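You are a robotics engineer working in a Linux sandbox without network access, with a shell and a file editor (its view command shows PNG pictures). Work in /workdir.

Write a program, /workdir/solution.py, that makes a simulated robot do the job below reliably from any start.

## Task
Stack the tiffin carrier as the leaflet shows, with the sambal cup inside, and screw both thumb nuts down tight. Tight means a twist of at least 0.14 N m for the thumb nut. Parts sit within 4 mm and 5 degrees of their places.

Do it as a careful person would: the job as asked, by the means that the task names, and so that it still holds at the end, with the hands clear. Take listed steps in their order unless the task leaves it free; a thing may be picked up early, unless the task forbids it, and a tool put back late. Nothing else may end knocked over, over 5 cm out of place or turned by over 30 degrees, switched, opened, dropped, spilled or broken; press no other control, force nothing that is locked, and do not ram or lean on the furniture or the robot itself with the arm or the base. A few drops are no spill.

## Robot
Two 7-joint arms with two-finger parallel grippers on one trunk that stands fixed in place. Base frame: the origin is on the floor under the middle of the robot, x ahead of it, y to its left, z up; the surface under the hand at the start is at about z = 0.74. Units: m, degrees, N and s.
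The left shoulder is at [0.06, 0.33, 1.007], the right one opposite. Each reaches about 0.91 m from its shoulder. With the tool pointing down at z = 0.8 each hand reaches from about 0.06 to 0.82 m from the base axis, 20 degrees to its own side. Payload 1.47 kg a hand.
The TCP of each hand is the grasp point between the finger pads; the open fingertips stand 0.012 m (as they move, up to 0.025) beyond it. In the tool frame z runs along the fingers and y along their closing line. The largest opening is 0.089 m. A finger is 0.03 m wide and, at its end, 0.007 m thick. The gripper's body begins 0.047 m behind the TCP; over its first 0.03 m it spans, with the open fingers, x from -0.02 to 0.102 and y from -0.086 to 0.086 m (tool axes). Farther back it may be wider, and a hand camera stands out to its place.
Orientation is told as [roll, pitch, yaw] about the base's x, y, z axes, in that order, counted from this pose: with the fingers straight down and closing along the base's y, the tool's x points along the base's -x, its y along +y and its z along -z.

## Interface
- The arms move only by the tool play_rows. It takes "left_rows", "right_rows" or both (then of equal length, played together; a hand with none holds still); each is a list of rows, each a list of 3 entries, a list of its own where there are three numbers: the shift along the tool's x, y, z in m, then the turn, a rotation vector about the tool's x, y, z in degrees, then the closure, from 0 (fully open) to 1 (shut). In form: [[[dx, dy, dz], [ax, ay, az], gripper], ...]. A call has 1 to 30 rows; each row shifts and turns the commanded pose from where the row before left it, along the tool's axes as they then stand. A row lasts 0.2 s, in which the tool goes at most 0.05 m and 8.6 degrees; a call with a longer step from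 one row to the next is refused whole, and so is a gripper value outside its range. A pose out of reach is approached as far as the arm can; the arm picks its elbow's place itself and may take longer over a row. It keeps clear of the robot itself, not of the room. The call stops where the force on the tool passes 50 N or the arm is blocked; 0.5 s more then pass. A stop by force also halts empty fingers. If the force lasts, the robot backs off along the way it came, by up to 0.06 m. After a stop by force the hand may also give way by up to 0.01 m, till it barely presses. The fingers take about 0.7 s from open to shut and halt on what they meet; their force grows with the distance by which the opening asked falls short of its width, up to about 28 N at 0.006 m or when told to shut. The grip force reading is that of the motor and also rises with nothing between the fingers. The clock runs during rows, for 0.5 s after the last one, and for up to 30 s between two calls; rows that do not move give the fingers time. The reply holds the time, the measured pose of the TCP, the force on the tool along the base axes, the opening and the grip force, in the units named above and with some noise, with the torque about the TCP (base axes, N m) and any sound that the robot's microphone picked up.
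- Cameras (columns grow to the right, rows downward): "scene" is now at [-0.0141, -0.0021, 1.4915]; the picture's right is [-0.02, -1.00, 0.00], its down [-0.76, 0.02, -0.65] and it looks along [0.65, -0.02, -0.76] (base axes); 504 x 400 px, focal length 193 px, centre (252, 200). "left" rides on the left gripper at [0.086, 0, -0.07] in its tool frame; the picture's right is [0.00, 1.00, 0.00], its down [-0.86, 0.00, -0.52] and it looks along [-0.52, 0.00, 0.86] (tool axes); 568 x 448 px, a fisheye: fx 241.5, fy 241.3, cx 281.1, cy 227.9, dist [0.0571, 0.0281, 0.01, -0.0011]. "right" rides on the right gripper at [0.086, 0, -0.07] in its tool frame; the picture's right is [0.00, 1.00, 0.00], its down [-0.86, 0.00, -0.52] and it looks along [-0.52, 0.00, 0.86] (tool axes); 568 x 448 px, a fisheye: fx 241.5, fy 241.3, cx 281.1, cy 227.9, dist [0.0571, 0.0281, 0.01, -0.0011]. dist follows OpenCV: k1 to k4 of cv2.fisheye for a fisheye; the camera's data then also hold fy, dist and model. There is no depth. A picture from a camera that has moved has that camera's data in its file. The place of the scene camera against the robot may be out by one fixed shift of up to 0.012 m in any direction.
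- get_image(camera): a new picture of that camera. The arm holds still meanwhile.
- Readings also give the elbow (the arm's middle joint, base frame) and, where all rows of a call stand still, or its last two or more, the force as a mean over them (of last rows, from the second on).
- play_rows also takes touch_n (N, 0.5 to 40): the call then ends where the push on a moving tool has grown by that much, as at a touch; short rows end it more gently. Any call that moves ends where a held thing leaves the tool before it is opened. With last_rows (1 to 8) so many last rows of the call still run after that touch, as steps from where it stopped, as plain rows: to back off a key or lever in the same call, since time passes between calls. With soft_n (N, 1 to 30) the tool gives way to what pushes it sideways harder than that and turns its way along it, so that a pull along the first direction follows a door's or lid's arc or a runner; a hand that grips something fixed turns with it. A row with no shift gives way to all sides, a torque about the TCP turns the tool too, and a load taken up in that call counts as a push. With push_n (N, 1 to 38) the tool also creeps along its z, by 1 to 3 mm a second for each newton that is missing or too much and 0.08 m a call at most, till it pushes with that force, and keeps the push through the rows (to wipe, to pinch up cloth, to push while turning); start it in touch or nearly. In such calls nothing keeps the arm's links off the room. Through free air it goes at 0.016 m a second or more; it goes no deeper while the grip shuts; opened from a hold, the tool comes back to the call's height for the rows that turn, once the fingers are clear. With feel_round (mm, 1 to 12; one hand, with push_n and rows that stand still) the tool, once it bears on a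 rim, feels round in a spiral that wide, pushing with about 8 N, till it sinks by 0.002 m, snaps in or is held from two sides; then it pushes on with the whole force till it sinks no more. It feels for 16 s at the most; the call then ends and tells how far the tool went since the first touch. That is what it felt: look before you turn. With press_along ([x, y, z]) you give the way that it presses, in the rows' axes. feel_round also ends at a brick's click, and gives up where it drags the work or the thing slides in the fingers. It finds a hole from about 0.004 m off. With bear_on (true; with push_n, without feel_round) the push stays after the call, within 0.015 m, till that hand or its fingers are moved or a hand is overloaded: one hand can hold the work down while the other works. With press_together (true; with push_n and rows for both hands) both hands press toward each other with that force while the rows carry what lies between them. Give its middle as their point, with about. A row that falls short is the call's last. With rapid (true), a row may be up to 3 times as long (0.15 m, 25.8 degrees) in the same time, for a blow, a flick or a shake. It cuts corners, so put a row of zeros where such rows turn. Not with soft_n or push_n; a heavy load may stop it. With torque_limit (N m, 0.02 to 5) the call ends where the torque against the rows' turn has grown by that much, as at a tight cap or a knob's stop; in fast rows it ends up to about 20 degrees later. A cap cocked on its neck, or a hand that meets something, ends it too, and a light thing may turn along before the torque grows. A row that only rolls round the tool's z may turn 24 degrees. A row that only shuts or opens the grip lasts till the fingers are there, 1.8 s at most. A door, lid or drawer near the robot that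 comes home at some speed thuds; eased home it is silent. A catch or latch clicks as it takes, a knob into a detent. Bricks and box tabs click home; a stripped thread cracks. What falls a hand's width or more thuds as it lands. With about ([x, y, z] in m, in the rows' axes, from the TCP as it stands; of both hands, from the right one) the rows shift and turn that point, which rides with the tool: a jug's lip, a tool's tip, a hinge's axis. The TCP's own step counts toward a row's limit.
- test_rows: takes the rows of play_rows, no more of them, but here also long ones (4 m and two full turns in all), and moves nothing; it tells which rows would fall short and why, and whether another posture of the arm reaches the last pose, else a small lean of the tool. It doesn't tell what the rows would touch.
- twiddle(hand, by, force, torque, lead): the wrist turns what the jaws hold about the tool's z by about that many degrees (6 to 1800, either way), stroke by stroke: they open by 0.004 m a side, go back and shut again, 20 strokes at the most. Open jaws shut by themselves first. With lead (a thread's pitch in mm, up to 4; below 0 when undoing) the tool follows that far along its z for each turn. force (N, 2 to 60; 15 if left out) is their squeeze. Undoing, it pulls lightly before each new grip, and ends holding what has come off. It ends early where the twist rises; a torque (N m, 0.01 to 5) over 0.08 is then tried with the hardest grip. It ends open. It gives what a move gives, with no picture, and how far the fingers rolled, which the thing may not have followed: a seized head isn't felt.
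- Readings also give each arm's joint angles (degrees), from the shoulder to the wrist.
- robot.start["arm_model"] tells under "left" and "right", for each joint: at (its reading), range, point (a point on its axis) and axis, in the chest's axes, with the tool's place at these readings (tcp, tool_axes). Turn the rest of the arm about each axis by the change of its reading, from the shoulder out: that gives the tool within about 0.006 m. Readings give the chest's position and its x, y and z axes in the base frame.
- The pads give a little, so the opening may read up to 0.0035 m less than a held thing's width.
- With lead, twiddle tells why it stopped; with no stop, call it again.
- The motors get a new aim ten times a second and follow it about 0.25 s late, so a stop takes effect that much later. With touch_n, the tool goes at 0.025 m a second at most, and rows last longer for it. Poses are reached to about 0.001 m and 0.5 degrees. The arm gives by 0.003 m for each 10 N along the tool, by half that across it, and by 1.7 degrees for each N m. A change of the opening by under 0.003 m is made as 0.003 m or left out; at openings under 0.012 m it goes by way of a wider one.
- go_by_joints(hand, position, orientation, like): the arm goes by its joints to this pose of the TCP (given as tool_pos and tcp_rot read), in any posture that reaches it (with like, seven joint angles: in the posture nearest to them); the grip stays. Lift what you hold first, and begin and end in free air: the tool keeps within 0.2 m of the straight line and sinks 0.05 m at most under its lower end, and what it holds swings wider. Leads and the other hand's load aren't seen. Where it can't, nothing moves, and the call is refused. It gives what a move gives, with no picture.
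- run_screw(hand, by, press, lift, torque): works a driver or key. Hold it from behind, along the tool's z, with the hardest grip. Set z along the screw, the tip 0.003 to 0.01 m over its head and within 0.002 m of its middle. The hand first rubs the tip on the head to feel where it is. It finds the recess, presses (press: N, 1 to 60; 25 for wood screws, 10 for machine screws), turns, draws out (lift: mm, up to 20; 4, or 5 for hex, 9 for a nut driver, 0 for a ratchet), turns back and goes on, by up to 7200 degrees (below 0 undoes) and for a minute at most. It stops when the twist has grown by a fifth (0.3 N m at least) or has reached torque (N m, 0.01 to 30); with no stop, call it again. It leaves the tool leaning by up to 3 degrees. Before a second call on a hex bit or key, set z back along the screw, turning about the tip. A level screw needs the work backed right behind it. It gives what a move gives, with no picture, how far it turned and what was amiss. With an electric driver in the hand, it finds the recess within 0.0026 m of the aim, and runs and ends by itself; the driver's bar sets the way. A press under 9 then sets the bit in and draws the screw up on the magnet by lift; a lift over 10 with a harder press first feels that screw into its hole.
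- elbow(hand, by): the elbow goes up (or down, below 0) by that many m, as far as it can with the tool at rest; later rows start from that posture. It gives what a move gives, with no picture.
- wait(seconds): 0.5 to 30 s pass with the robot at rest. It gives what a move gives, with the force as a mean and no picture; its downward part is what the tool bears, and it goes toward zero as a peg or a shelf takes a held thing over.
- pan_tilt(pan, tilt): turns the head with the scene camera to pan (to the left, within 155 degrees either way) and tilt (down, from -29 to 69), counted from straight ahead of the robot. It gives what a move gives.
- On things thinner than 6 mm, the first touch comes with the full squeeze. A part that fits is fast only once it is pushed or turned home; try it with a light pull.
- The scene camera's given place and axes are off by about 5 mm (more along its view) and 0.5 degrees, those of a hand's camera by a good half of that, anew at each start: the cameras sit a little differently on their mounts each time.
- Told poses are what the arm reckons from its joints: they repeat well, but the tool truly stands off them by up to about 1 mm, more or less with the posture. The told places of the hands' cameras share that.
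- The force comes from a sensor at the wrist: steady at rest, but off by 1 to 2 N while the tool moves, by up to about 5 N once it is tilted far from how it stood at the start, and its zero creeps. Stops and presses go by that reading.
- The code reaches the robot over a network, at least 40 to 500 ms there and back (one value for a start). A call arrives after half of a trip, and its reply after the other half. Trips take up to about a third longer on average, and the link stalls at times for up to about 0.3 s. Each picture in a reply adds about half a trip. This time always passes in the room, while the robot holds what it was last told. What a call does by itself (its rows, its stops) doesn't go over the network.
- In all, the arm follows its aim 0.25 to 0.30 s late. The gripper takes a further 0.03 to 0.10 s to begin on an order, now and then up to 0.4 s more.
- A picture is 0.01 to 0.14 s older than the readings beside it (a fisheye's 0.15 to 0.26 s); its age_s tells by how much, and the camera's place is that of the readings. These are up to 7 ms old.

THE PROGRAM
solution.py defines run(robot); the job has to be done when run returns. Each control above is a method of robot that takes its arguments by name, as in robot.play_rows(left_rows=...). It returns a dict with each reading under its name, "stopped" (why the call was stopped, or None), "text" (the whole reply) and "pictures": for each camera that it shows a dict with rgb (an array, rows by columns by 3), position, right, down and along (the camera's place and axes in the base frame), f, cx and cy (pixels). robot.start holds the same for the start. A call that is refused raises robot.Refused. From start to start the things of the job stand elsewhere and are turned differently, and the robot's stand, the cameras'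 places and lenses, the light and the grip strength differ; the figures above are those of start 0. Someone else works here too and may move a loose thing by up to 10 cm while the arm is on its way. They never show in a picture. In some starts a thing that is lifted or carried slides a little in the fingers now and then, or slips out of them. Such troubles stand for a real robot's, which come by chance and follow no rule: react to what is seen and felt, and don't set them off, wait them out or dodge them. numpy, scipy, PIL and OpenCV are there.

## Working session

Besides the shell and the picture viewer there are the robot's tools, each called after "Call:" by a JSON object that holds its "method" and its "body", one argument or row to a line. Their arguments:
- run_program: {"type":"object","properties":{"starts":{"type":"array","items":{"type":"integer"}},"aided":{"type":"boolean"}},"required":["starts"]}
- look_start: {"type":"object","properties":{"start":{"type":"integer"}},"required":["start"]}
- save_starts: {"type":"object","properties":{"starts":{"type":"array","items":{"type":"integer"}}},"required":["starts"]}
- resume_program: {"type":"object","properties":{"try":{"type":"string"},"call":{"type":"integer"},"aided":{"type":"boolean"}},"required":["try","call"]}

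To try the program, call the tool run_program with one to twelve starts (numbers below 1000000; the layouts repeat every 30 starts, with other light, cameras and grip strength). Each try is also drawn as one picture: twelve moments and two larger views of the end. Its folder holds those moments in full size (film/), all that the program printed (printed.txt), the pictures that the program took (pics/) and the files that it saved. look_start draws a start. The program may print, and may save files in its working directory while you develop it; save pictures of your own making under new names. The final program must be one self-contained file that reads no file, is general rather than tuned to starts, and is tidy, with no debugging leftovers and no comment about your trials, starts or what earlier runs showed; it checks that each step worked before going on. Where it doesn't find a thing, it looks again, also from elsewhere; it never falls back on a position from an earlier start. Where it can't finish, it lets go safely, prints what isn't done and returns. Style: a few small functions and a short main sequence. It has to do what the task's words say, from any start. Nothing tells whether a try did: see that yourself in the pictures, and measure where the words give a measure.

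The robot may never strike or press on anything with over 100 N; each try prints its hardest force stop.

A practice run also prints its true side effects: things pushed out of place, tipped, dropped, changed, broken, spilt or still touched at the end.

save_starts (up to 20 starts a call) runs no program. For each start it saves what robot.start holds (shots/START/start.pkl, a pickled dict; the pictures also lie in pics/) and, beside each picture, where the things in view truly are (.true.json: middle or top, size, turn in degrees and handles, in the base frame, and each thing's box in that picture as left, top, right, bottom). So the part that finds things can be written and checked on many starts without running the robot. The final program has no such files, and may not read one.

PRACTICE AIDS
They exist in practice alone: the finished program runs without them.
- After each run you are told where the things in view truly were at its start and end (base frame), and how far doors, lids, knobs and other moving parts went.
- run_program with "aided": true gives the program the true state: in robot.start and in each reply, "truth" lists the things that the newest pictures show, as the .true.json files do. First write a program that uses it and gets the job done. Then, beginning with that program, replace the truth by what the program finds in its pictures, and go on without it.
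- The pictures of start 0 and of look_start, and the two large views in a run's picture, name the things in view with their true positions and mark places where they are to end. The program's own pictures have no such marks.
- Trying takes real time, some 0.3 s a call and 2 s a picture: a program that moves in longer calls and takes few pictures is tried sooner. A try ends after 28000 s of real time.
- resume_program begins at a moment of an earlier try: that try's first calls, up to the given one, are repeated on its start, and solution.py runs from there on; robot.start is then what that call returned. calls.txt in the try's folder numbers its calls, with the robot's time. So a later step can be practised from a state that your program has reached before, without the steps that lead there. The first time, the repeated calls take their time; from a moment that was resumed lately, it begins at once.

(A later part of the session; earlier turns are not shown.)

View /workdir/runs/034_start1013/film.png

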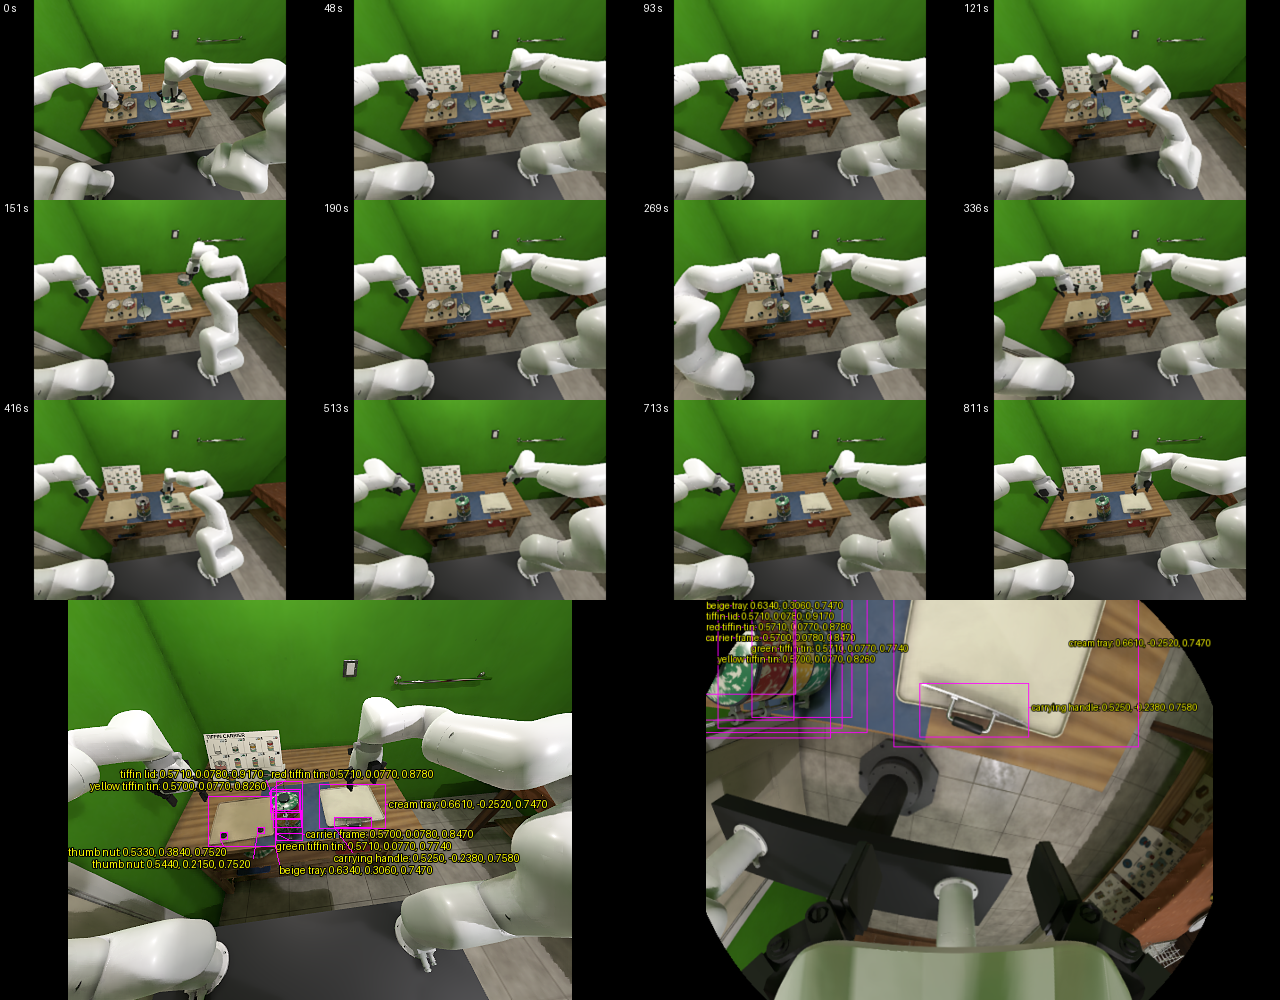

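View /workdir/runs/034_start1014/film.png

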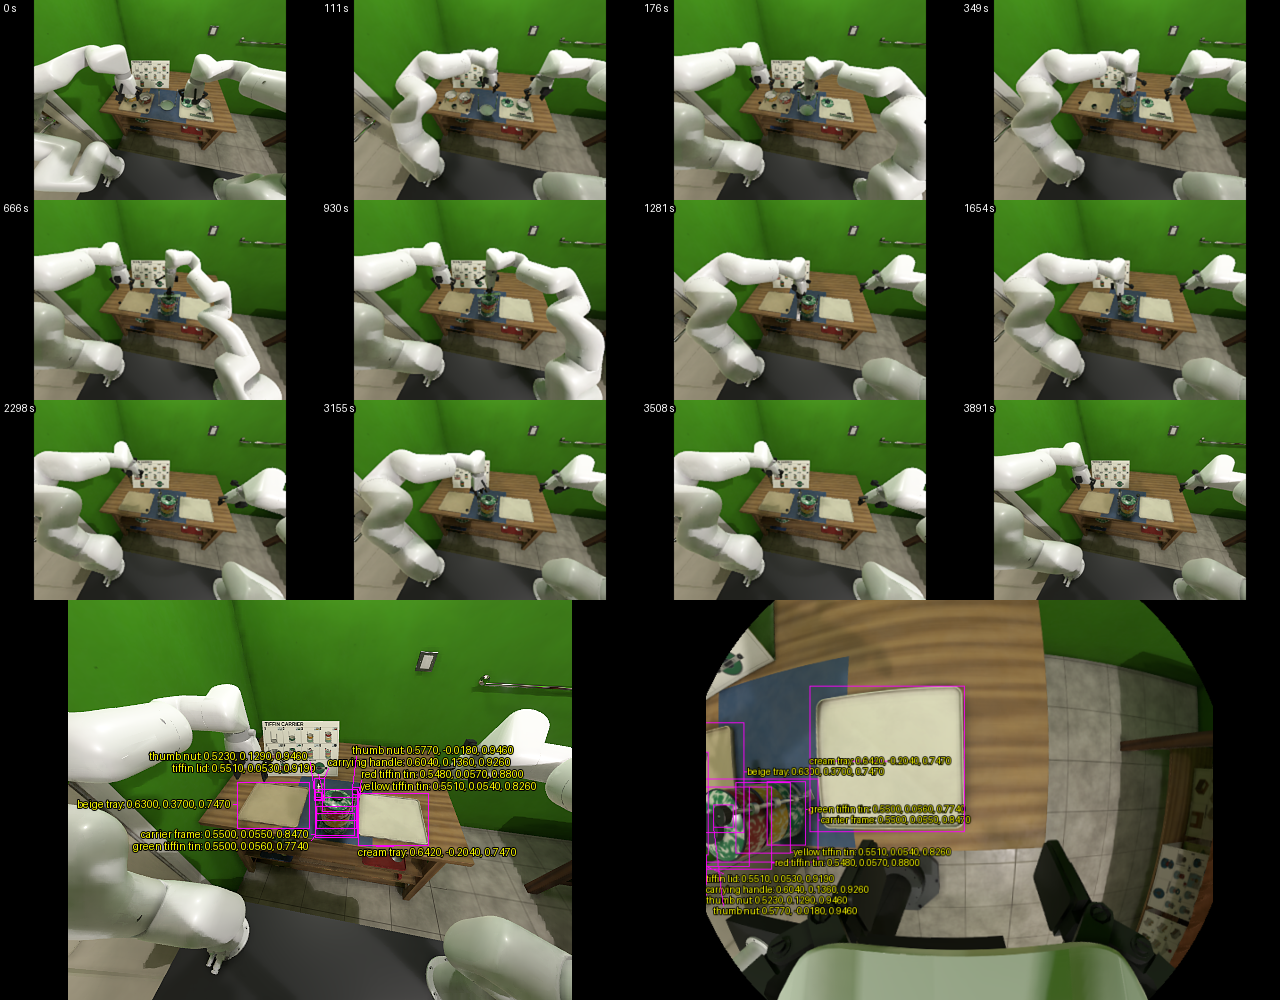

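```bash
cd /workdir && ls dev src runs/034_start1013 && ls runs/034_start1013/pics | wc -l && cat dev/mk.sh && cat dev/harness.py dev/tail.py
```

```text
dev:
base.py
det.pkl
det2.pkl
e1.py
e2.py
e3.py
e4.py
e5.py
e6.py
e7.py
e8.py
e9.py
e_common.py
final_v1.py
full.py
handle.pkl
harness.py
hue.pkl
inject.py
kin.py
lib.py
m1.py
m2.py
m3.py
m4.py
mk.sh
montage.py
nutdata.pkl
nutdata.py
par1.pkl
par2.pkl
res262.py
showlog.py
sl.py
sum.sh
t1.py
t10.py
t11.py
t12.py
t13.py
t14.py
t15.py
t16.py
t17.py
t18.py
t19.py
t2.py
t20.py
t21.py
t22.py
t23.py
t24.py
t25.py
t26.py
t27.py
t28.py
t29.py
t3.py
t30.py
t31.py
t32.py
t33.py
t34.py
t35.py
t36.py
t37.py
t38.py
t39.py
t4.py
t40.py
t41.py
t5.py
t6.py
t6b.py
t7.py
t8.py
t9.py
tail.py
truth.py
vis.py

runs/034_start1013:
calls.txt
film
film.png
pics
printed.txt
solution.py

src:
a_geometry.py
b_vision.py
c_arm.py
d_find.py
e_task.py
174
#!/bin/bash
cd /workdir; cat "$@" > solution.py; python3 -c "import ast;ast.parse(open('solution.py').read())"; wc -l solution.py

# ================= dev harness
import pickle
np.set_printoptions(precision=4,suppress=True,linewidth=200)
LOG=[]; TAG=['']; NCALL=[0]
class Spy:
    def __init__(s,r): s._r=r; s.start=r.start; s.Refused=r.Refused; s.truth=r.start.get('truth'); s.f=open('trace.txt','w')
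    def __getattr__(s,n):
        def call(**k):
            NCALL[0]+=1
            try: r=getattr(s._r,n)(**k)
            except Exception as e:
                s.f.write(f'{NCALL[0]} {n} REFUSED {e}\n'); s.f.flush(); raise
            if r.get('truth'): s.truth=r['truth']
            h='left' if 'left_rows' in k or k.get('hand')=='left' else 'right' if 'right_rows' in k or k.get('hand')=='right' else getattr(s,'h','left')
            s.h=h
            o={a:b for a,b in k.items() if not a.endswith('_rows')}
            if h+'_tool_pos' in r:
                s.f.write(f"{NCALL[0]} {n} {h[0]} n={len(k.get(h+'_rows',[]))} {o} t={r['time']} p={r[h+'_tool_pos']} r={r[h+'_tcp_rot']} F={r[h+'_wrist_force']} T={r[h+'_wrist_torque']} o={r[h+'_opening']} g={r[h+'_gripper_force']} J={r[h+'_joint angles']} e={r[h+'_elbow']} {r['stopped'] or ''}\n")
                extra=[l for l in r['text'].split('\n') if not l.startswith(('left_','right_','time','chest','head'))]
                if extra: s.f.write('      | '+' | '.join(extra)[:600]+'\n')
            else: s.f.write(f'{NCALL[0]} {n} {o}\n')
            s.f.flush(); return r
        return call
_look=Arm.look
def _spy_look(self,tag=None):
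    v=_look(self); n=len(LOG); tag=tag or f'{n}{TAG[0]}'; LOG.append(tag); v.tag=tag
    with open('log.pkl','ab') as f: pickle.dump((tag,self.side,{k:x for k,x in self.reading.items() if k not in('pictures','arm_model')},v.picture,self.mount.copy(),self.robot.truth,NCALL[0]),f)
    return v
Arm.look=_spy_look
def P(T): return '(%.1f %.1f %.1f y%.1f t%.1f)'%(*(T[:3,3]*1000),heading(T),tilt(T))
def show(a,tag=''): print('#%d'%NCALL[0],tag,P(a.pose()),'F',a.read('wrist_force'),'T',a.read('wrist_torque'),'o',a.read('opening'),a.reading['stopped'] or '')
def true_pose(robot,name,near=None):
    L=[t for t in robot.truth or [] if t['name'].startswith(name)]
    if not L: return None
    t=min(L,key=lambda t:np.hypot(*(np.array(t['centre'][:2])-near[:2,3]))) if near is not None else L[0]
    return shift(*t['centre'][:2],t['foot_top_z'][0])@spin(z=t['yaw'])
NAMES={'frame':'carrier frame','green tin':'green','yellow tin':'yellow','red tin':'red','sambal cup':'sambal','lid':'tiffin lid','handle':'carrying','first thumb nut':'thumb','second thumb nut':'thumb','tray':('beige','cream')}
DEV=open('dev.txt','w'); SPY=[None]
def say(*a): _print('#%d'%NCALL[0],*a,file=DEV,flush=True)
def err(th,pose=None):
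    pose=th.pose if pose is None else pose
    T=true_pose(SPY[0],NAMES[th.name],pose) if pose is not None else None
    if T is None: return ''
    return 'err(%.1f %.1f %.1f y%.1f)'%(*((pose-T)[:3,3]*1000),0 if th.shape.is_round else wrap(heading(pose)-heading(T),180))
def wrapfn(name,after,before=None):
    f=globals()[name]
    def g(*a,**k):
        if before: before(*a)
        r=f(*a,**k); after(r,*a); return r
    g.__name__=name; globals()[name]=g
LASTM=[]
def ms(): m=list(LASTM); LASTM.clear(); return m[-4:]
def settag(t): TAG[0]=t
MM=[1e3,1e3,1e3,1,1,1]
wrapfn('best_fit',lambda r,*a: LASTM.append(round(float(r[0]),2)))
wrapfn('look_again',lambda r,b,a,th: say(' see',th.name,LOG[-1],P(th.pose),err(th),ms()))
wrapfn('calibrate',lambda r,b,a: say('cal',a.side,(a.mount*MM).round(2),P(b.frame.pose),err(b.frame),ms()),lambda *a:settag('cal'))
wrapfn('inspect',lambda r,b,a,*x: say(' inspect',LOG[-1],a.side,P(b.frame.pose),err(b.frame),ms()),lambda *a:settag('insp'))
wrapfn('search',lambda r,b,*a: [say(' found',th.name,P(th.pose),err(th)) for th in b.others(None)]+ms(),lambda *a:settag('search'))
wrapfn('wall_hue',lambda r,b,t,v: say(' hue %.0f'%r,P(t.pose)))
wrapfn('take',lambda r,b,a,th,*x: say(' took',th.name,r[0].side,P(r[1]),r[0].read('opening')),lambda *a:settag('take'))
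wrapfn('measure_in_hand',lambda r,a,p,h: say(' inhand',LOG[-1],(step_between(h,r)*MM).round(1),err(p,a.pose()@r),ms()),lambda *a:settag('hand'))
wrapfn('lower',lambda r,a,p,h,s: say(' lower',r,(step_between(s,a.pose()@h)*MM).round(1),a.read('wrist_force')))
wrapfn('turn_nut',lambda r,b,a,n: say(' turned',n.seat[2]))
wrapfn('check_seated',lambda r,b,a,p,*x: say('seated',p.name,(step_between(b.seat(p),p.pose)*MM).round(1),ms(),'t',a.reading['time']))
_print=print
def print(*a,**k):
    if 'file' not in k: say('!!',*a,ms())
    _print(*a,**k)
_run=run
def run(robot):
    SPY[0]=Spy(robot)
    try: _run(SPY[0])
    except Exception:
        import traceback; say(traceback.format_exc()); raise
```

```bash
cd /workdir && head -c 1500 runs/034_start1014/calls.txt; echo; wc -l runs/034_start1014/calls.txt; ls runs/034_start1014/pics | head -8; ls runs/034_start1014/film; cat dev/montage.py; cat dev/vis.py | head -60; cat dev/lib.py | head -60
```

```text
1 3.9 s go_by_joints
2 7.4 s go_by_joints
3 8.8 s wait
4 9.3 s get_image
5 23.4 s go_by_joints
6 25.2 s go_by_joints
7 26.6 s wait
8 27.1 s get_image
9 39.5 s go_by_joints
10 40.9 s wait
11 41.3 s get_image
12 52.5 s go_by_joints
13 54.9 s go_by_joints
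14 56.5 s wait
15 56.9 s get_image
16 68.7 s go_by_joints
17 70.7 s go_by_joints
18 72.2 s wait
19 72.6 s get_image
20 74.3 s go_by_joints
21 75.7 s play_rows
22 77.1 s wait
23 77.6 s get_image
24 79.7 s play_rows
25 80.9 s play_rows
26 82.4 s wait
27 85.3 s play_rows
28 86.8 s play_rows
29 88.2 s play_rows
30 89.4 s play_rows
31 90.8 s play_rows
32 91.9 s play_rows
33 93.3 s play_rows
34 95.2 s play_rows
35 96.6 s play_rows
36 98.3 s play_rows
37 99.9 s play_rows
38 101.3 s play_rows
39 103.7 s go_by_joints
40 105.0 s play_rows
41 106.4 s wait
42 106.9 s get_image
43 110.6 s play_rows
44 112.2 s wait
45 112.6 s get_image
46 116.3 s play_rows
47 117.7 s wait
48 118.2 s get_image
49 122.3 s go_by_joints
50 125.2 s go_by_joints
51 126.5 s play_rows
52 127.9 s wait
53 128.4 s get_image
54 132.1 s play_rows
55 133.5 s wait
56 134.0 s get_image
57 137.7 s play_rows
58 139.1 s wait
59 139.6 s get_image
60 144.1 s go_by_joints
61 145.5 s wait
62 146.0 s get_image
63 147.8 s go_by_joints
64 149.9 s play_rows
65 151.4 s wait
66 151.8 s get_image
67 154.0 s play_rows
68 155.4 s play_rows
69 156.8 s wait
70 158.0 s play_rows
71 160.9 s play_rows
72 162.5 s play_rows
73 163.9 s play_rows
74 165.4 s wait
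75 165.8 s get_image
76 169.5 s play
1283 runs/034_start1014/calls.txt
000_left.json
000_left.png
000_right.json
000_right.png
000_scene.json
000_scene.png
005_left.json
005_left.png
00_0s.png
01_111s.png
02_176s.png
03_349s.png
04_666s.png
05_930s.png
06_1281s.png
07_1654s.png
08_2298s.png
09_3155s.png
10_3508s.png
11_3891s.png
import pickle, numpy as np, cv2, sys
def mont(starts,name):
    rows=[]
    for s in starts:
        st=pickle.load(open(f'shots/{s}/start.pkl','rb'))
        ims=[]
        for c in ['scene','left','right']:
            im=st['pictures'][c]['rgb'][:,:,::-1].copy()
            im=cv2.copyMakeBorder(im,0,448-im.shape[0],0,0,cv2.BORDER_CONSTANT)
            cv2.putText(im,f'{s} {c}',(5,20),0,0.6,(0,255,255),2)
            ims.append(im)
        rows.append(np.hstack(ims))
    cv2.imwrite(name,np.vstack(rows))
for i in range(10): mont(range(3*i,3*i+3),f'view/m{i}.png')
import numpy as np, cv2, pickle
from scipy.spatial.transform import Rotation as Rot
from scipy.ndimage import map_coordinates
np.set_printoptions(precision=4,suppress=True,linewidth=200)
def load(run):
    return {t:(p,r) for t,c,r,p in pickle.load(open(run+'/log.pkl','rb'))}
def campose(p,m):
    R=np.array([p['right'],p['down'],p['along']]).T
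    return p['position']+R@m[:3], R@Rot.from_rotvec(m[3:]).as_matrix()
def project(p,m,P):
    c,R=campose(p,m); q=(P-c)@R
    r=np.hypot(q[...,0],q[...,1])+1e-12; t=np.arctan2(r,q[...,2]); k=p['dist']; t2=t*t
    d=t*(1+t2*(k[0]+t2*(k[1]+t2*(k[2]+t2*k[3]))))/r
    return np.stack([p['f']*d*q[...,0]+p['cx'],p['fy']*d*q[...,1]+p['cy']],-1)
def ortho(p,m,o,a,b,w,h,res):
    u,v=np.meshgrid(np.arange(-w,w,res),np.arange(-h,h,res))
    uv=project(p,m,np.array(o)+u[...,None]*np.array(a)+v[...,None]*np.array(b)).astype(np.float32)
    return cv2.remap(p['rgb'],uv[...,0],uv[...,1],cv2.INTER_CUBIC)
def circle(c,r,z,n=60,a0=0,a1=360):
    a=np.radians(np.linspace(a0,a1,n,endpoint=False)); 
    return np.c_[c[0]+r*np.cos(a),c[1]+r*np.sin(a),np.full(n,z)],np.c_[-np.sin(a),np.cos(a),0*a]
def seg(a,b,n=10):
    a,b=np.array(a,float),np.array(b,float); t=(np.arange(n)+.5)/n
    return a+t[:,None]*(b-a),np.tile((b-a)/np.linalg.norm(b-a),(n,1))
def cyl(a,b,r,eye,n=10):
    P,T=seg(a,b,n); d=eye-P; d-=(d*T).sum(1)[:,None]*T; L=np.linalg.norm(d,axis=1)[:,None]; d/=L
    s=np.cross(T,d); k=r/L
    return np.r_[P+r*(k*d+np.sqrt(1-k*k)*s),P+r*(k*d-np.sqrt(1-k*k)*s)],np.r_[T,-T]
def cat(L): return np.concatenate([a for a,b in L]),np.concatenate([b for a,b in L])
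def place(x,y,yaw,z=0): return np.array([x,y,z]),Rot.from_euler('z',yaw).as_matrix()
def measure(p,m,P,T,w):
    uv=project(p,m,P); t=project(p,m,P+1e-4*T)-uv; t/=np.linalg.norm(t,axis=1)[:,None]+1e-12; n=np.c_[t[:,1],-t[:,0]]
    s=np.arange(-w-1,w+1.01,.25)
    im=p.setdefault('f32',cv2.GaussianBlur(p['rgb'].astype(np.float32),(0,0),0.6))
    prof=0
    for o in (-1,0,1):
        g=(uv[:,None]+s[None,:,None]*n[:,None]+o*t[:,None])
        prof=prof+np.stack([map_coordinates(im[...,c],[g[...,1],g[...,0]],order=1) for c in range(3)],-1)/3
    G=np.linalg.norm(prof[:,4:]-prof[:,:-4],axis=2); s=s[2:-2]
    pk=np.zeros_like(G); pk[:,1:-1]=np.where((G[:,1:-1]>=G[:,2:])&(G[:,1:-1]>=G[:,:-2]),G[:,1:-1],0)
    i=np.clip(np.argmax(np.sqrt(pk)*np.exp(-.5*(s/w*1.5)**2),1),1,len(s)-2); r=np.arange(len(i))
    a,b,c=G[r,i-1],G[r,i],G[r,i+1]
    off=s[i]+.25*np.clip(.5*(a-c)/np.minimum(a-2*b+c,-1e-6),-1,1)
    ok=(pk[r,i]>6)&(uv[:,0]>5)&(uv[:,0]<562)&(uv[:,1]>5)&(uv[:,1]<385)
    return uv+off[:,None]*n,n,ok
def fit(jobs,par,free,prior={},ws=(8,5,3,2,2,1.5),verbose=True):
    """jobs: list of (picture, model(par, eye))"""
    par=dict(par); M=lambda q:np.array([q['m%d'%i] for i in range(6)])
    for w in ws:
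        obs=[measure(p,M(par),*f(par,campose(p,M(par))[0]),w) for p,f in jobs]
        def res(q): return np.concatenate([(((project(p,M(q),f(q,campose(p,M(q))[0])[0])-o[0])*o[1]).sum(1))[o[2]] for (p,f),o in zip(jobs,obs)])
        for it in range(3):
            r=res(par); J=np.stack([(res({**par,k:par[k]+1e-5})-r)/1e-5 for k in free],1)
            W=1/(1+(r/(w/4))**2); H=J.T@(W[:,None]*J); g=J.T@(W*r)
            for i,k in enumerate(free):
                mu,sd=prior.get(k,(par[k],0.01)); H[i,i]+=1/sd**2; g[i]+=(par[k]-mu)/sd**2
            d=np.linalg.solve(H,-g)
            for k,e in zip(free,d): par[k]+=e
    if verbose:
        sd=np.sqrt(np.diag(np.linalg.inv(H)))*.3
import glob,pickle,json,time,sys
exec(open('/workdir/src/a_geometry.py').read()); exec(open('/workdir/src/b_vision.py').read())
np.set_printoptions(precision=4,suppress=True,linewidth=200)
def toolpose(r,h):
    T=shift(*r[h+'_tool_pos']); T[:3,:3]=Rotation.from_euler('xyz',r[h+'_tcp_rot'],degrees=True).as_matrix(); return T@DOWN
def mkview(p,r,h,mount=None):
    T=toolpose(r,h); return View(p,T,r[h+'_opening'],np.zeros(6) if mount is None else mount)
def loadlog(run,mounts=None):
    mounts=mounts or {'left':np.zeros(6),'right':np.zeros(6)}
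    return {t:mkview(p,r,c,mounts[c]) for t,c,r,p in pickle.load(open(run+'/log.pkl','rb')) if c!='scene'}
def draw(v,items,size=500,crop=True,solids=(),text=''):
    S=[v.edges_of(s,T,solids) for s,T in items]; uv=np.concatenate([s[2] for s in S]+[np.zeros((0,2))]); dk=np.concatenate([s[1] for s in S]+[np.zeros(0,bool)])
    lo,hi=(np.maximum(uv.min(0)-14,0),np.minimum(uv.max(0)+14,[567,447])) if crop and len(uv) else (np.zeros(2),np.array([567,447.]))
    sc=size/max(hi-lo); A=np.array([[-sc,0,sc*hi[0]],[0,-sc,sc*hi[1]]])
    im=cv2.warpAffine(np.ascontiguousarray(v.picture['rgb'][:,:,::-1]),A,(size,size if crop else int(size*448/568)),flags=cv2.INTER_CUBIC)
    for q,d in zip((hi-uv)*sc,dk): cv2.circle(im,(int(q[0]*16),int(q[1]*16)),13,(0,0,255) if d else (255,0,255),-1,cv2.LINE_AA,4)
    cv2.putText(im,text,(3,14),0,.45,(0,255,255),1,cv2.LINE_AA); return im
def grid(ims,n):
    H=max(i.shape[0] for i in ims); W=max(i.shape[1] for i in ims)
    ims=[cv2.copyMakeBorder(i,0,H-i.shape[0],0,W-i.shape[1],0) for i in ims]
    while len(ims)%n: ims.append(ims[0]*0)
    return np.vstack([np.hstack(ims[i:i+n]) for i in range(0,len(ims),n)])
def load2(run,same_mount=False):
    D={}; run=sorted(glob.glob(f'/workdir/runs/{run}*'),key=len)[0] if '/' not in str(run) else run
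    with open(run+'/log.pkl','rb') as f:
        while True:
            try: t,c,r,p,m,tr,n=pickle.load(f)
            except EOFError: break
            v=mkview(p,r,c,m); v.tool=toolpose(r,c); v.truth=tr; v.call=n; v.side=c; v.r=r; v.tag=t; D[t]=v
    return D
def raw(v,sc=1,text=None):
    im=cv2.resize(np.ascontiguousarray(v.picture['rgb'][::-1,::-1,::-1]),None,fx=sc,fy=sc,interpolation=cv2.INTER_AREA if sc<1 else cv2.INTER_CUBIC)
    cv2.putText(im,text or v.tag,(3,14),0,.45,(0,255,255),1,cv2.LINE_AA); return im
def P(T): return '(%.1f %.1f %.1f y%.1f t%.1f)'%(*(T[:3,3]*1000),heading(T),tilt(T))
```

```bash
cd /workdir && sed -n '255,480p' runs/034_start1014/calls.txt | cut -c1-150 | awk '{printf "%s\n",$0}' | head -240
```

```text
255 506.2 s play_rows
256 507.6 s play_rows
257 509.2 s play_rows
258 510.8 s play_rows
259 512.4 s play_rows
260 513.9 s go_by_joints
261 515.2 s play_rows
262 516.6 s wait
263 517.1 s get_image
264 520.8 s play_rows
265 522.2 s wait
266 522.7 s get_image
267 530.8 s go_by_joints
268 532.2 s wait
269 532.8 s get_image
270 535.5 s go_by_joints
271 537.6 s play_rows
272 539.0 s wait
273 539.5 s get_image
274 541.9 s play_rows
275 543.2 s play_rows
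276 544.6 s wait
277 545.8 s play_rows
278 548.4 s play_rows
279 550.0 s play_rows
280 551.3 s play_rows
281 552.7 s wait
282 553.2 s get_image
283 555.8 s play_rows
284 558.5 s play_rows
285 559.7 s play_rows
286 561.2 s wait
287 561.6 s get_image
288 563.6 s play_rows
289 565.0 s wait
290 566.9 s play_rows
291 568.5 s play_rows
292 570.1 s play_rows
293 571.4 s play_rows
294 572.9 s wait
295 573.4 s get_image
296 575.6 s play_rows
297 577.0 s wait
298 578.3 s play_rows
299 580.6 s play_rows
300 582.2 s play_rows
301 583.7 s play_rows
302 584.9 s play_rows
303 586.3 s wait
304 586.8 s get_image
305 588.4 s play_rows
306 589.9 s wait
307 591.1 s play_rows
308 593.1 s play_rows
309 594.3 s play_rows
310 595.8 s wait
311 596.2 s get_image
312 598.1 s play_rows
313 599.6 s wait
314 600.8 s play_rows
315 602.5 s play_rows
316 603.7 s play_rows
317 605.2 s wait
318 605.6 s get_image
319 607.5 s play_rows
320 608.9 s wait
321 610.2 s play_rows
322 611.6 s play_rows
323 613.4 s play_rows
324 614.6 s play_rows
325 616.0 s wait
326 616.5 s get_image
327 618.4 s play_rows
328 619.8 s wait
329 621.0 s play_rows
330 622.2 s play_rows
331 623.4 s play_rows
332 624.6 s play_rows
333 625.8 s play_rows
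334 627.3 s wait
335 627.8 s get_image
336 629.6 s play_rows
337 631.0 s wait
338 632.3 s play_rows
339 633.6 s play_rows
340 634.9 s play_rows
341 636.4 s wait
342 636.9 s get_image
343 638.8 s play_rows
344 640.2 s wait
345 641.4 s play_rows
346 642.7 s play_rows
347 644.0 s play_rows
348 645.5 s wait
349 646.0 s get_image
350 647.8 s play_rows
351 649.3 s wait
352 650.5 s play_rows
353 651.7 s play_rows
354 652.9 s play_rows
355 654.3 s play_rows
356 655.5 s play_rows
357 657.0 s wait
358 657.4 s get_image
359 659.3 s play_rows
360 660.9 s wait
361 662.0 s play_rows
362 663.7 s play_rows
363 664.9 s play_rows
364 666.3 s play_rows
365 667.5 s play_rows
366 669.0 s wait
367 669.4 s get_image
368 671.2 s play_rows
369 672.6 s wait
370 673.8 s play_rows
371 675.1 s play_rows
372 676.5 s play_rows
373 677.9 s play_rows
374 679.3 s play_rows
375 680.8 s wait
376 681.2 s get_image
377 683.3 s play_rows
378 684.7 s wait
379 686.1 s play_rows
380 687.4 s play_rows
381 688.6 s play_rows
382 689.8 s play_rows
383 691.0 s play_rows
384 692.5 s wait
385 693.0 s get_image
386 694.8 s play_rows
387 696.2 s wait
388 697.4 s play_rows
389 698.6 s play_rows
390 699.8 s play_rows
391 701.3 s play_rows
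392 702.5 s play_rows
393 703.9 s wait
394 704.3 s get_image
395 706.2 s play_rows
396 707.6 s wait
397 708.9 s play_rows
398 710.3 s play_rows
399 711.6 s play_rows
400 712.8 s play_rows
401 714.2 s play_rows
402 715.7 s wait
403 716.1 s get_image
404 718.0 s play_rows
405 719.5 s wait
406 720.8 s play_rows
407 722.2 s play_rows
408 723.4 s play_rows
409 724.7 s play_rows
410 725.9 s play_rows
411 727.4 s wait
412 727.8 s get_image
413 729.6 s play_rows
414 731.1 s wait
415 732.4 s play_rows
416 733.6 s play_rows
417 734.8 s play_rows
418 736.0 s play_rows
419 737.2 s play_rows
420 739.0 s play_rows
421 741.8 s play_rows
422 743.9 s play_rows
423 747.6 s play_rows
424 749.0 s play_rows
425 750.8 s play_rows
426 752.4 s play_rows
427 754.4 s play_rows
428 756.6 s go_by_joints
429 757.8 s play_rows
430 759.3 s wait
431 759.7 s get_image
432 763.5 s play_rows
433 764.9 s wait
434 765.3 s get_image
435 773.9 s go_by_joints
436 775.7 s go_by_joints
437 777.1 s wait
438 777.6 s get_image
439 789.0 s go_by_joints
440 790.5 s wait
441 791.0 s get_image
442 800.9 s go_by_joints
443 802.4 s wait
444 802.9 s get_image
445 812.5 s go_by_joints
446 813.9 s wait
447 814.4 s get_image
448 824.4 s go_by_joints
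449 825.8 s wait
450 826.4 s get_image
451 836.8 s go_by_joints
452 839.6 s go_by_joints
453 841.1 s wait
454 841.5 s get_image
455 853.2 s go_by_joints
456 855.4 s play_rows
457 856.9 s wait
458 857.3 s get_image
459 861.1 s play_rows
460 862.7 s wait
461 863.1 s get_image
462 871.4 s go_by_joints
463 873.1 s go_by_joints
464 874.6 s wait
465 875.0 s get_image
466 882.5 s go_by_joints
467 885.1 s go_by_joints
468 886.5 s wait
469 887.0 s get_image
470 895.2 s go_by_joints
471 896.7 s wait
472 897.2 s get_image
473 899.1 s go_by_joints
474 901.2 s play_rows
475 902.6 s wait
476 903.1 s get_image
477 905.3 s play_rows
478 906.5 s play_rows
479 908.0 s wait
480 909.2 s play_rows
```

```bash
cd /workdir && ls runs/034_start1014/pics/*.png | sed 's/.*\///' | tr '\n' ' ' | cut -c1-2500; echo; cat runs/034_start1014/pics/005_left.json; grep -n get_image runs/034_start1014/calls.txt | awk '{print $1}' | cut -d: -f1 | tr '\n' ' ' | cut -c1-900
```

```text
000_left.png 000_right.png 000_scene.png 005_left.png 010_right.png 014_left.png 019_right.png 024_left.png 029_left.png 053_left.png 057_left.png 061_left.png 067_right.png 071_right.png 075_right.png 078_right.png 083_right.png 094_right.png 1000_left.png 1003_right.png 1007_right.png 100_right.png 1010_right.png 1014_left.png 1017_right.png 1021_left.png 1025_right.png 1028_left.png 1032_right.png 1036_left.png 1040_right.png 1044_left.png 1047_right.png 1063_left.png 1066_left.png 1069_left.png 1072_right.png 1075_left.png 1078_right.png 1081_left.png 1085_right.png 1089_left.png 1093_right.png 1097_left.png 1100_right.png 1104_right.png 1108_right.png 110_right.png 1112_left.png 1115_right.png 1118_left.png 1122_right.png 1125_left.png 1129_right.png 1133_left.png 1137_right.png 1141_left.png 1144_right.png 1160_left.png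 1163_left.png 1166_left.png 1169_right.png 1172_left.png 1175_right.png 1178_left.png 1182_right.png 1186_left.png 1190_right.png 1194_left.png 1197_right.png 1201_right.png 1204_right.png 1209_left.png 1212_right.png 1215_left.png 1218_right.png 1221_left.png 1225_right.png 1229_left.png 1233_right.png 1237_left.png 1240_right.png 1244_right.png 1247_right.png 1252_left.png 1255_left.png 1258_left.png 1261_right.png 1265_left.png 1268_right.png 1271_left.png 1275_right.png 1279_left.png 127_right.png 1283_right.png 1287_left.png 1290_right.png 1294_left.png 1297_left.png 1300_left.png 1304_left.png 130_right.png 1313_left.png 1318_left.png 1329_left.png 1332_left.png 1354_left.png 1357_left.png 136_left.png 139_left.png 143_left.png 147_left.png 157_left.png 163_left.png 176_left.png 180_left.png 183_left.png 187_left.png 197_left.png 203_left.png 216_left.png 219_left.png 222_left.png 227_left.png 236_left.png 242_left.png 255_left.png 258_left.png 263_right.png 267_right.png 270_right.png 274_right.png 284_right.png 289_right.png 302_right.png 305_right.png 308_right.png 313_right.png 322_right.png 327_right.png 336_right.png 345_right.png 352_right.png 360_right.png 368_right.png 377_right.png 385_right.png 392_right.png 401_right.png 411_right.png 420_right.png 429_right.png 439_right.png 448_right.png 457_right.png 477_right.png 480_right.png 484_left.png 488_right.png 491_left.png 494_right.png 497_left.png 502_right.png 506_right.png 509_right.png 513_left.png 518_right.png 521_right.png 525_right.png 534_right.png 539_right.png 551_right.png 554_right.png 559_left.png 562_left.png 565_left.png 570_left.png 583_left.png 586_le

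{"position": [0.541, 0.2192, 1.1503], "right": [-0.2253, -0.9743, 0.002], "down": [-0.9614, 0.2227, 0.1615], "along": [-0.1578, 0.0345, -0.9869], "f": 241.5, "cx": 281.1, "cy": 227.9, "fy": 241.3, "dist": [0.0571, 0.0281, 0.01, -0.0011], "model": "fisheye", "age_s": 0.228}4 8 11 15 19 23 42 45 48 53 56 59 62 66 75 80 89 103 106 111 114 117 121 130 135 147 150 153 157 166 171 183 186 189 193 202 207 219 222 227 230 233 237 246 251 263 266 269 273 282 287 295 304 311 318 326 335 342 349 358 367 376 385 394 403 412 431 434 438 441 444 447 450 454 458 461 465 469 472 476 485 490 501 504 509 512 515 519 532 535 538 542 546 549 552 555 558 562 565 569 574 577 580 584 588 591 594 598 606 611 620 631 634 637 640 643 646 649 653 657 661 665 668 672 675 697 700 703 706 709 713 716 720 724 728 732 735 739 742 747 750 754 757 760 764 767 771 775 779 783 786 801 804 807 810 813 817 820 824 828 832 836 839 843 846 850 853 856 860 863 867 871 875 879 882 897 900 903 906 909 913 916 920 924 928 932 935 939 942 946 949 952 956 959 963 967 971 975 978 993 996 999 1002 1005 1008 1011 1015 1019 1023 1027 1030 1034 1037 1041 1044 1047 1051 1054 1058 1062 1066 1070 1073 1088 1
```

```bash
cd /workdir && cat > dev/pm.py <<'E'
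import sys,glob,cv2,numpy as np,re
run=sys.argv[1]; out=sys.argv[2]; sc=float(sys.argv[3]); n=int(sys.argv[4]); ims=[]
for k in sys.argv[5:]:
    f=glob.glob(f'/workdir/runs/{run}/pics/{int(k):03d}_*.png')[0]
    im=cv2.imread(f)[::-1,::-1]; im=cv2.resize(im,None,fx=sc,fy=sc,interpolation=cv2.INTER_AREA if sc<1 else cv2.INTER_CUBIC)
    cv2.putText(im,f.split('/')[-1],(3,14),0,.45,(0,255,255),1,cv2.LINE_AA); ims.append(im)
while len(ims)%n: ims.append(ims[0]*0)
cv2.imwrite(out,np.vstack([np.hstack(ims[i:i+n]) for i in range(0,len(ims),n)]))
E
python3 dev/pm.py 034_start1014 view/a.png 0.8 3 216 219 255 258 302 305 322 327 336 345 477 480
```

```text
(no output)
```

View /workdir/view/a.png

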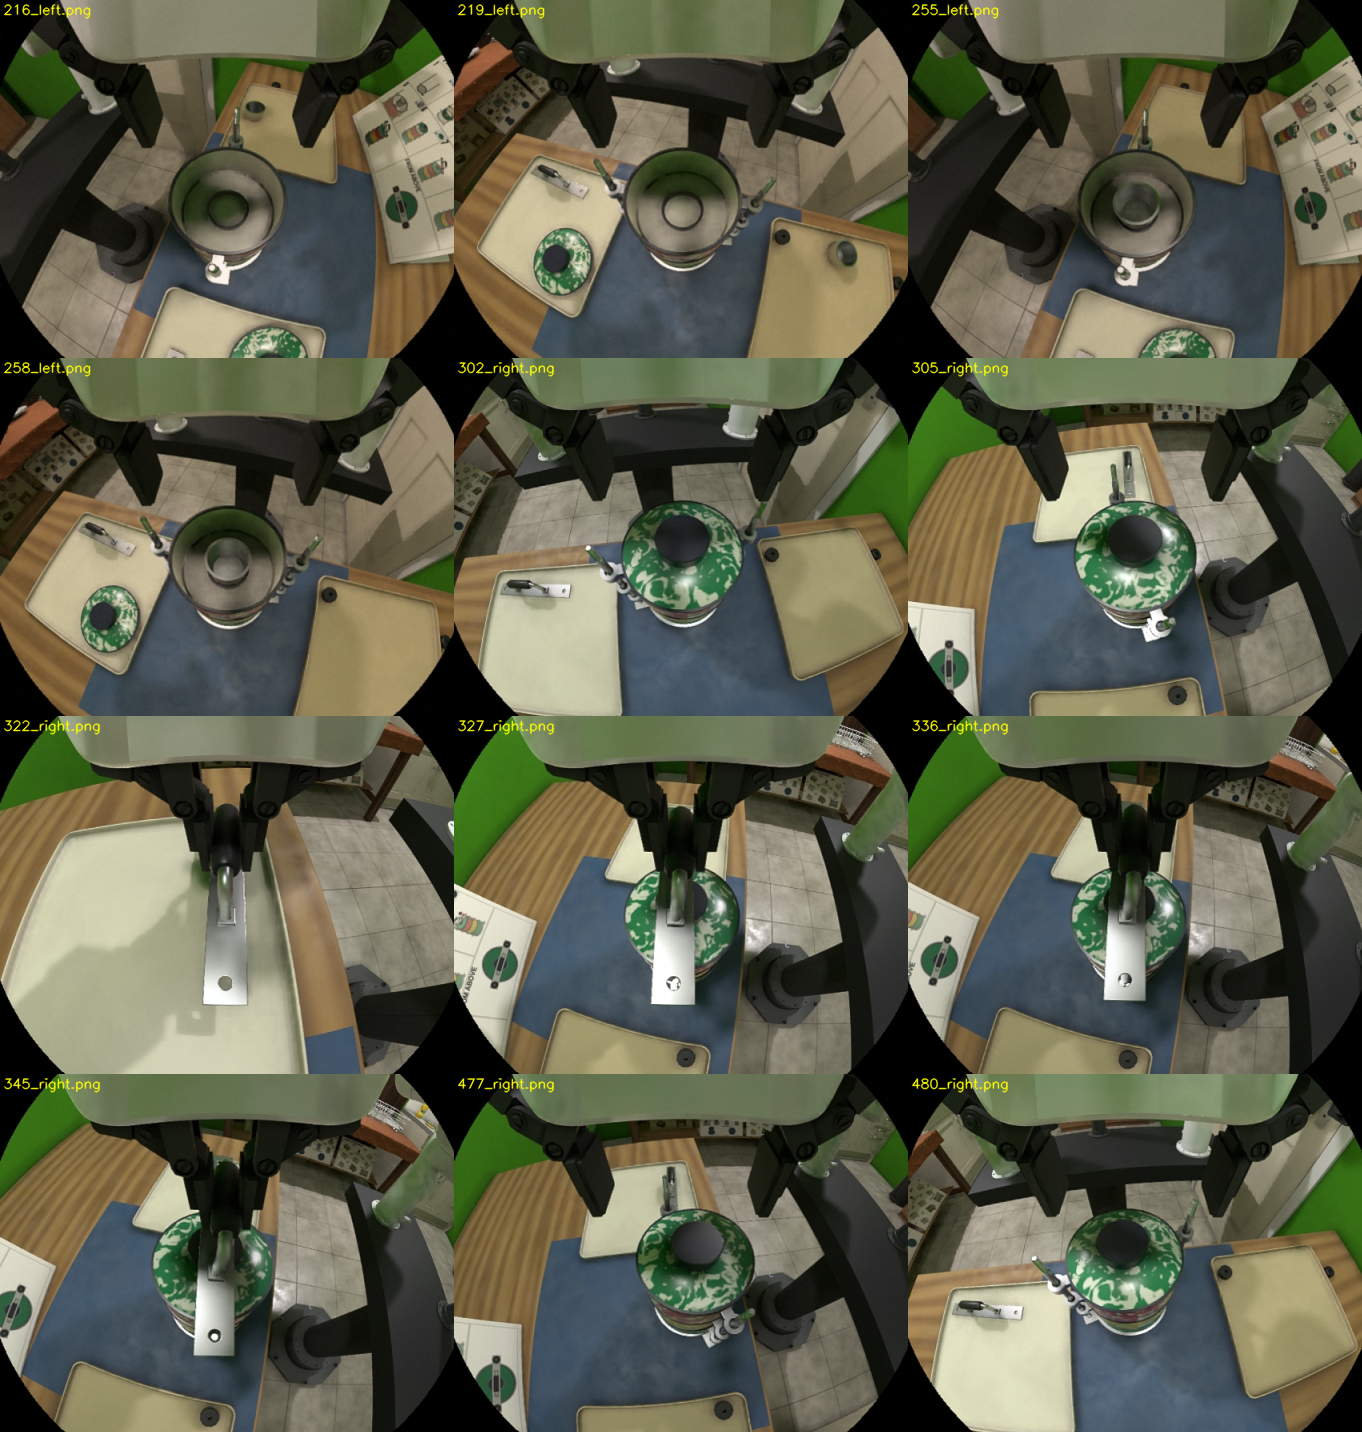

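```bash
cd /workdir && python3 dev/pm.py 034_start1014 view/a.png 0.8 3 352 360 368 392 420 457 534 539 551 554 559 562
```

```text
(no output)
```

View /workdir/view/a.png

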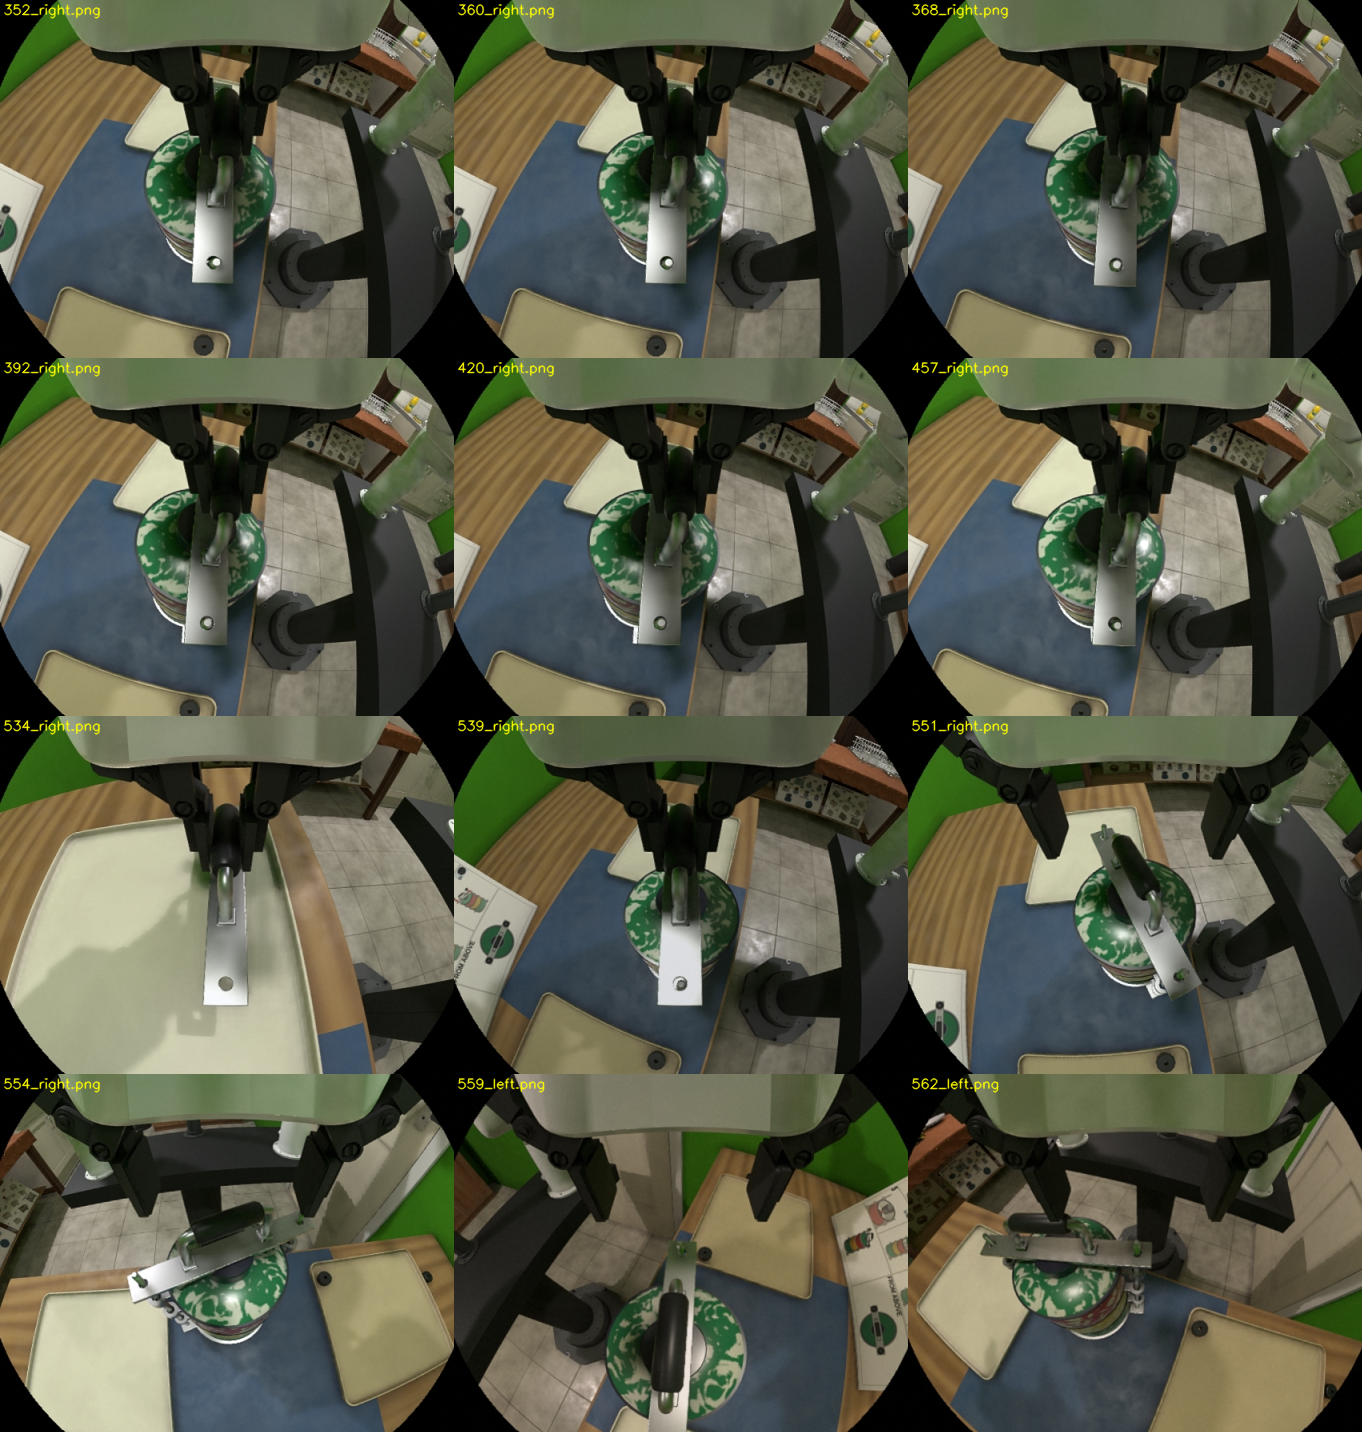

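```bash
cd /workdir && ls runs/034_start1014/pics/*.png | sed 's/.*\///;s/.png//' | sort -n | awk -F_ '$1>562 && $1<790' | tr '\n' ' '; python3 dev/pm.py 034_start1014 view/a.png 0.6 4 $(ls runs/034_start1014/pics/*.png | sed 's/.*\///;s/.png//' | sort -n | awk -F_ '$1>562 {print $1}' | head -20)
```

```text
565_left 570_left 583_left 586_left 589_left 594_right 598_left 601_right 604_left 608_right 611_left 615_right 618_left 623_right 628_left 631_left 634_left 638_right 643_left 646_right 649_left 653_left 661_left 666_left 675_left 687_left 690_left 693_left 696_right 699_left 703_right 706_left 710_right 714_left 718_right 723_left 726_right 730_left 733_left 757_left 760_left 763_left 766_right 769_left 773_right 777_left 781_right 785_left 789_right 
```

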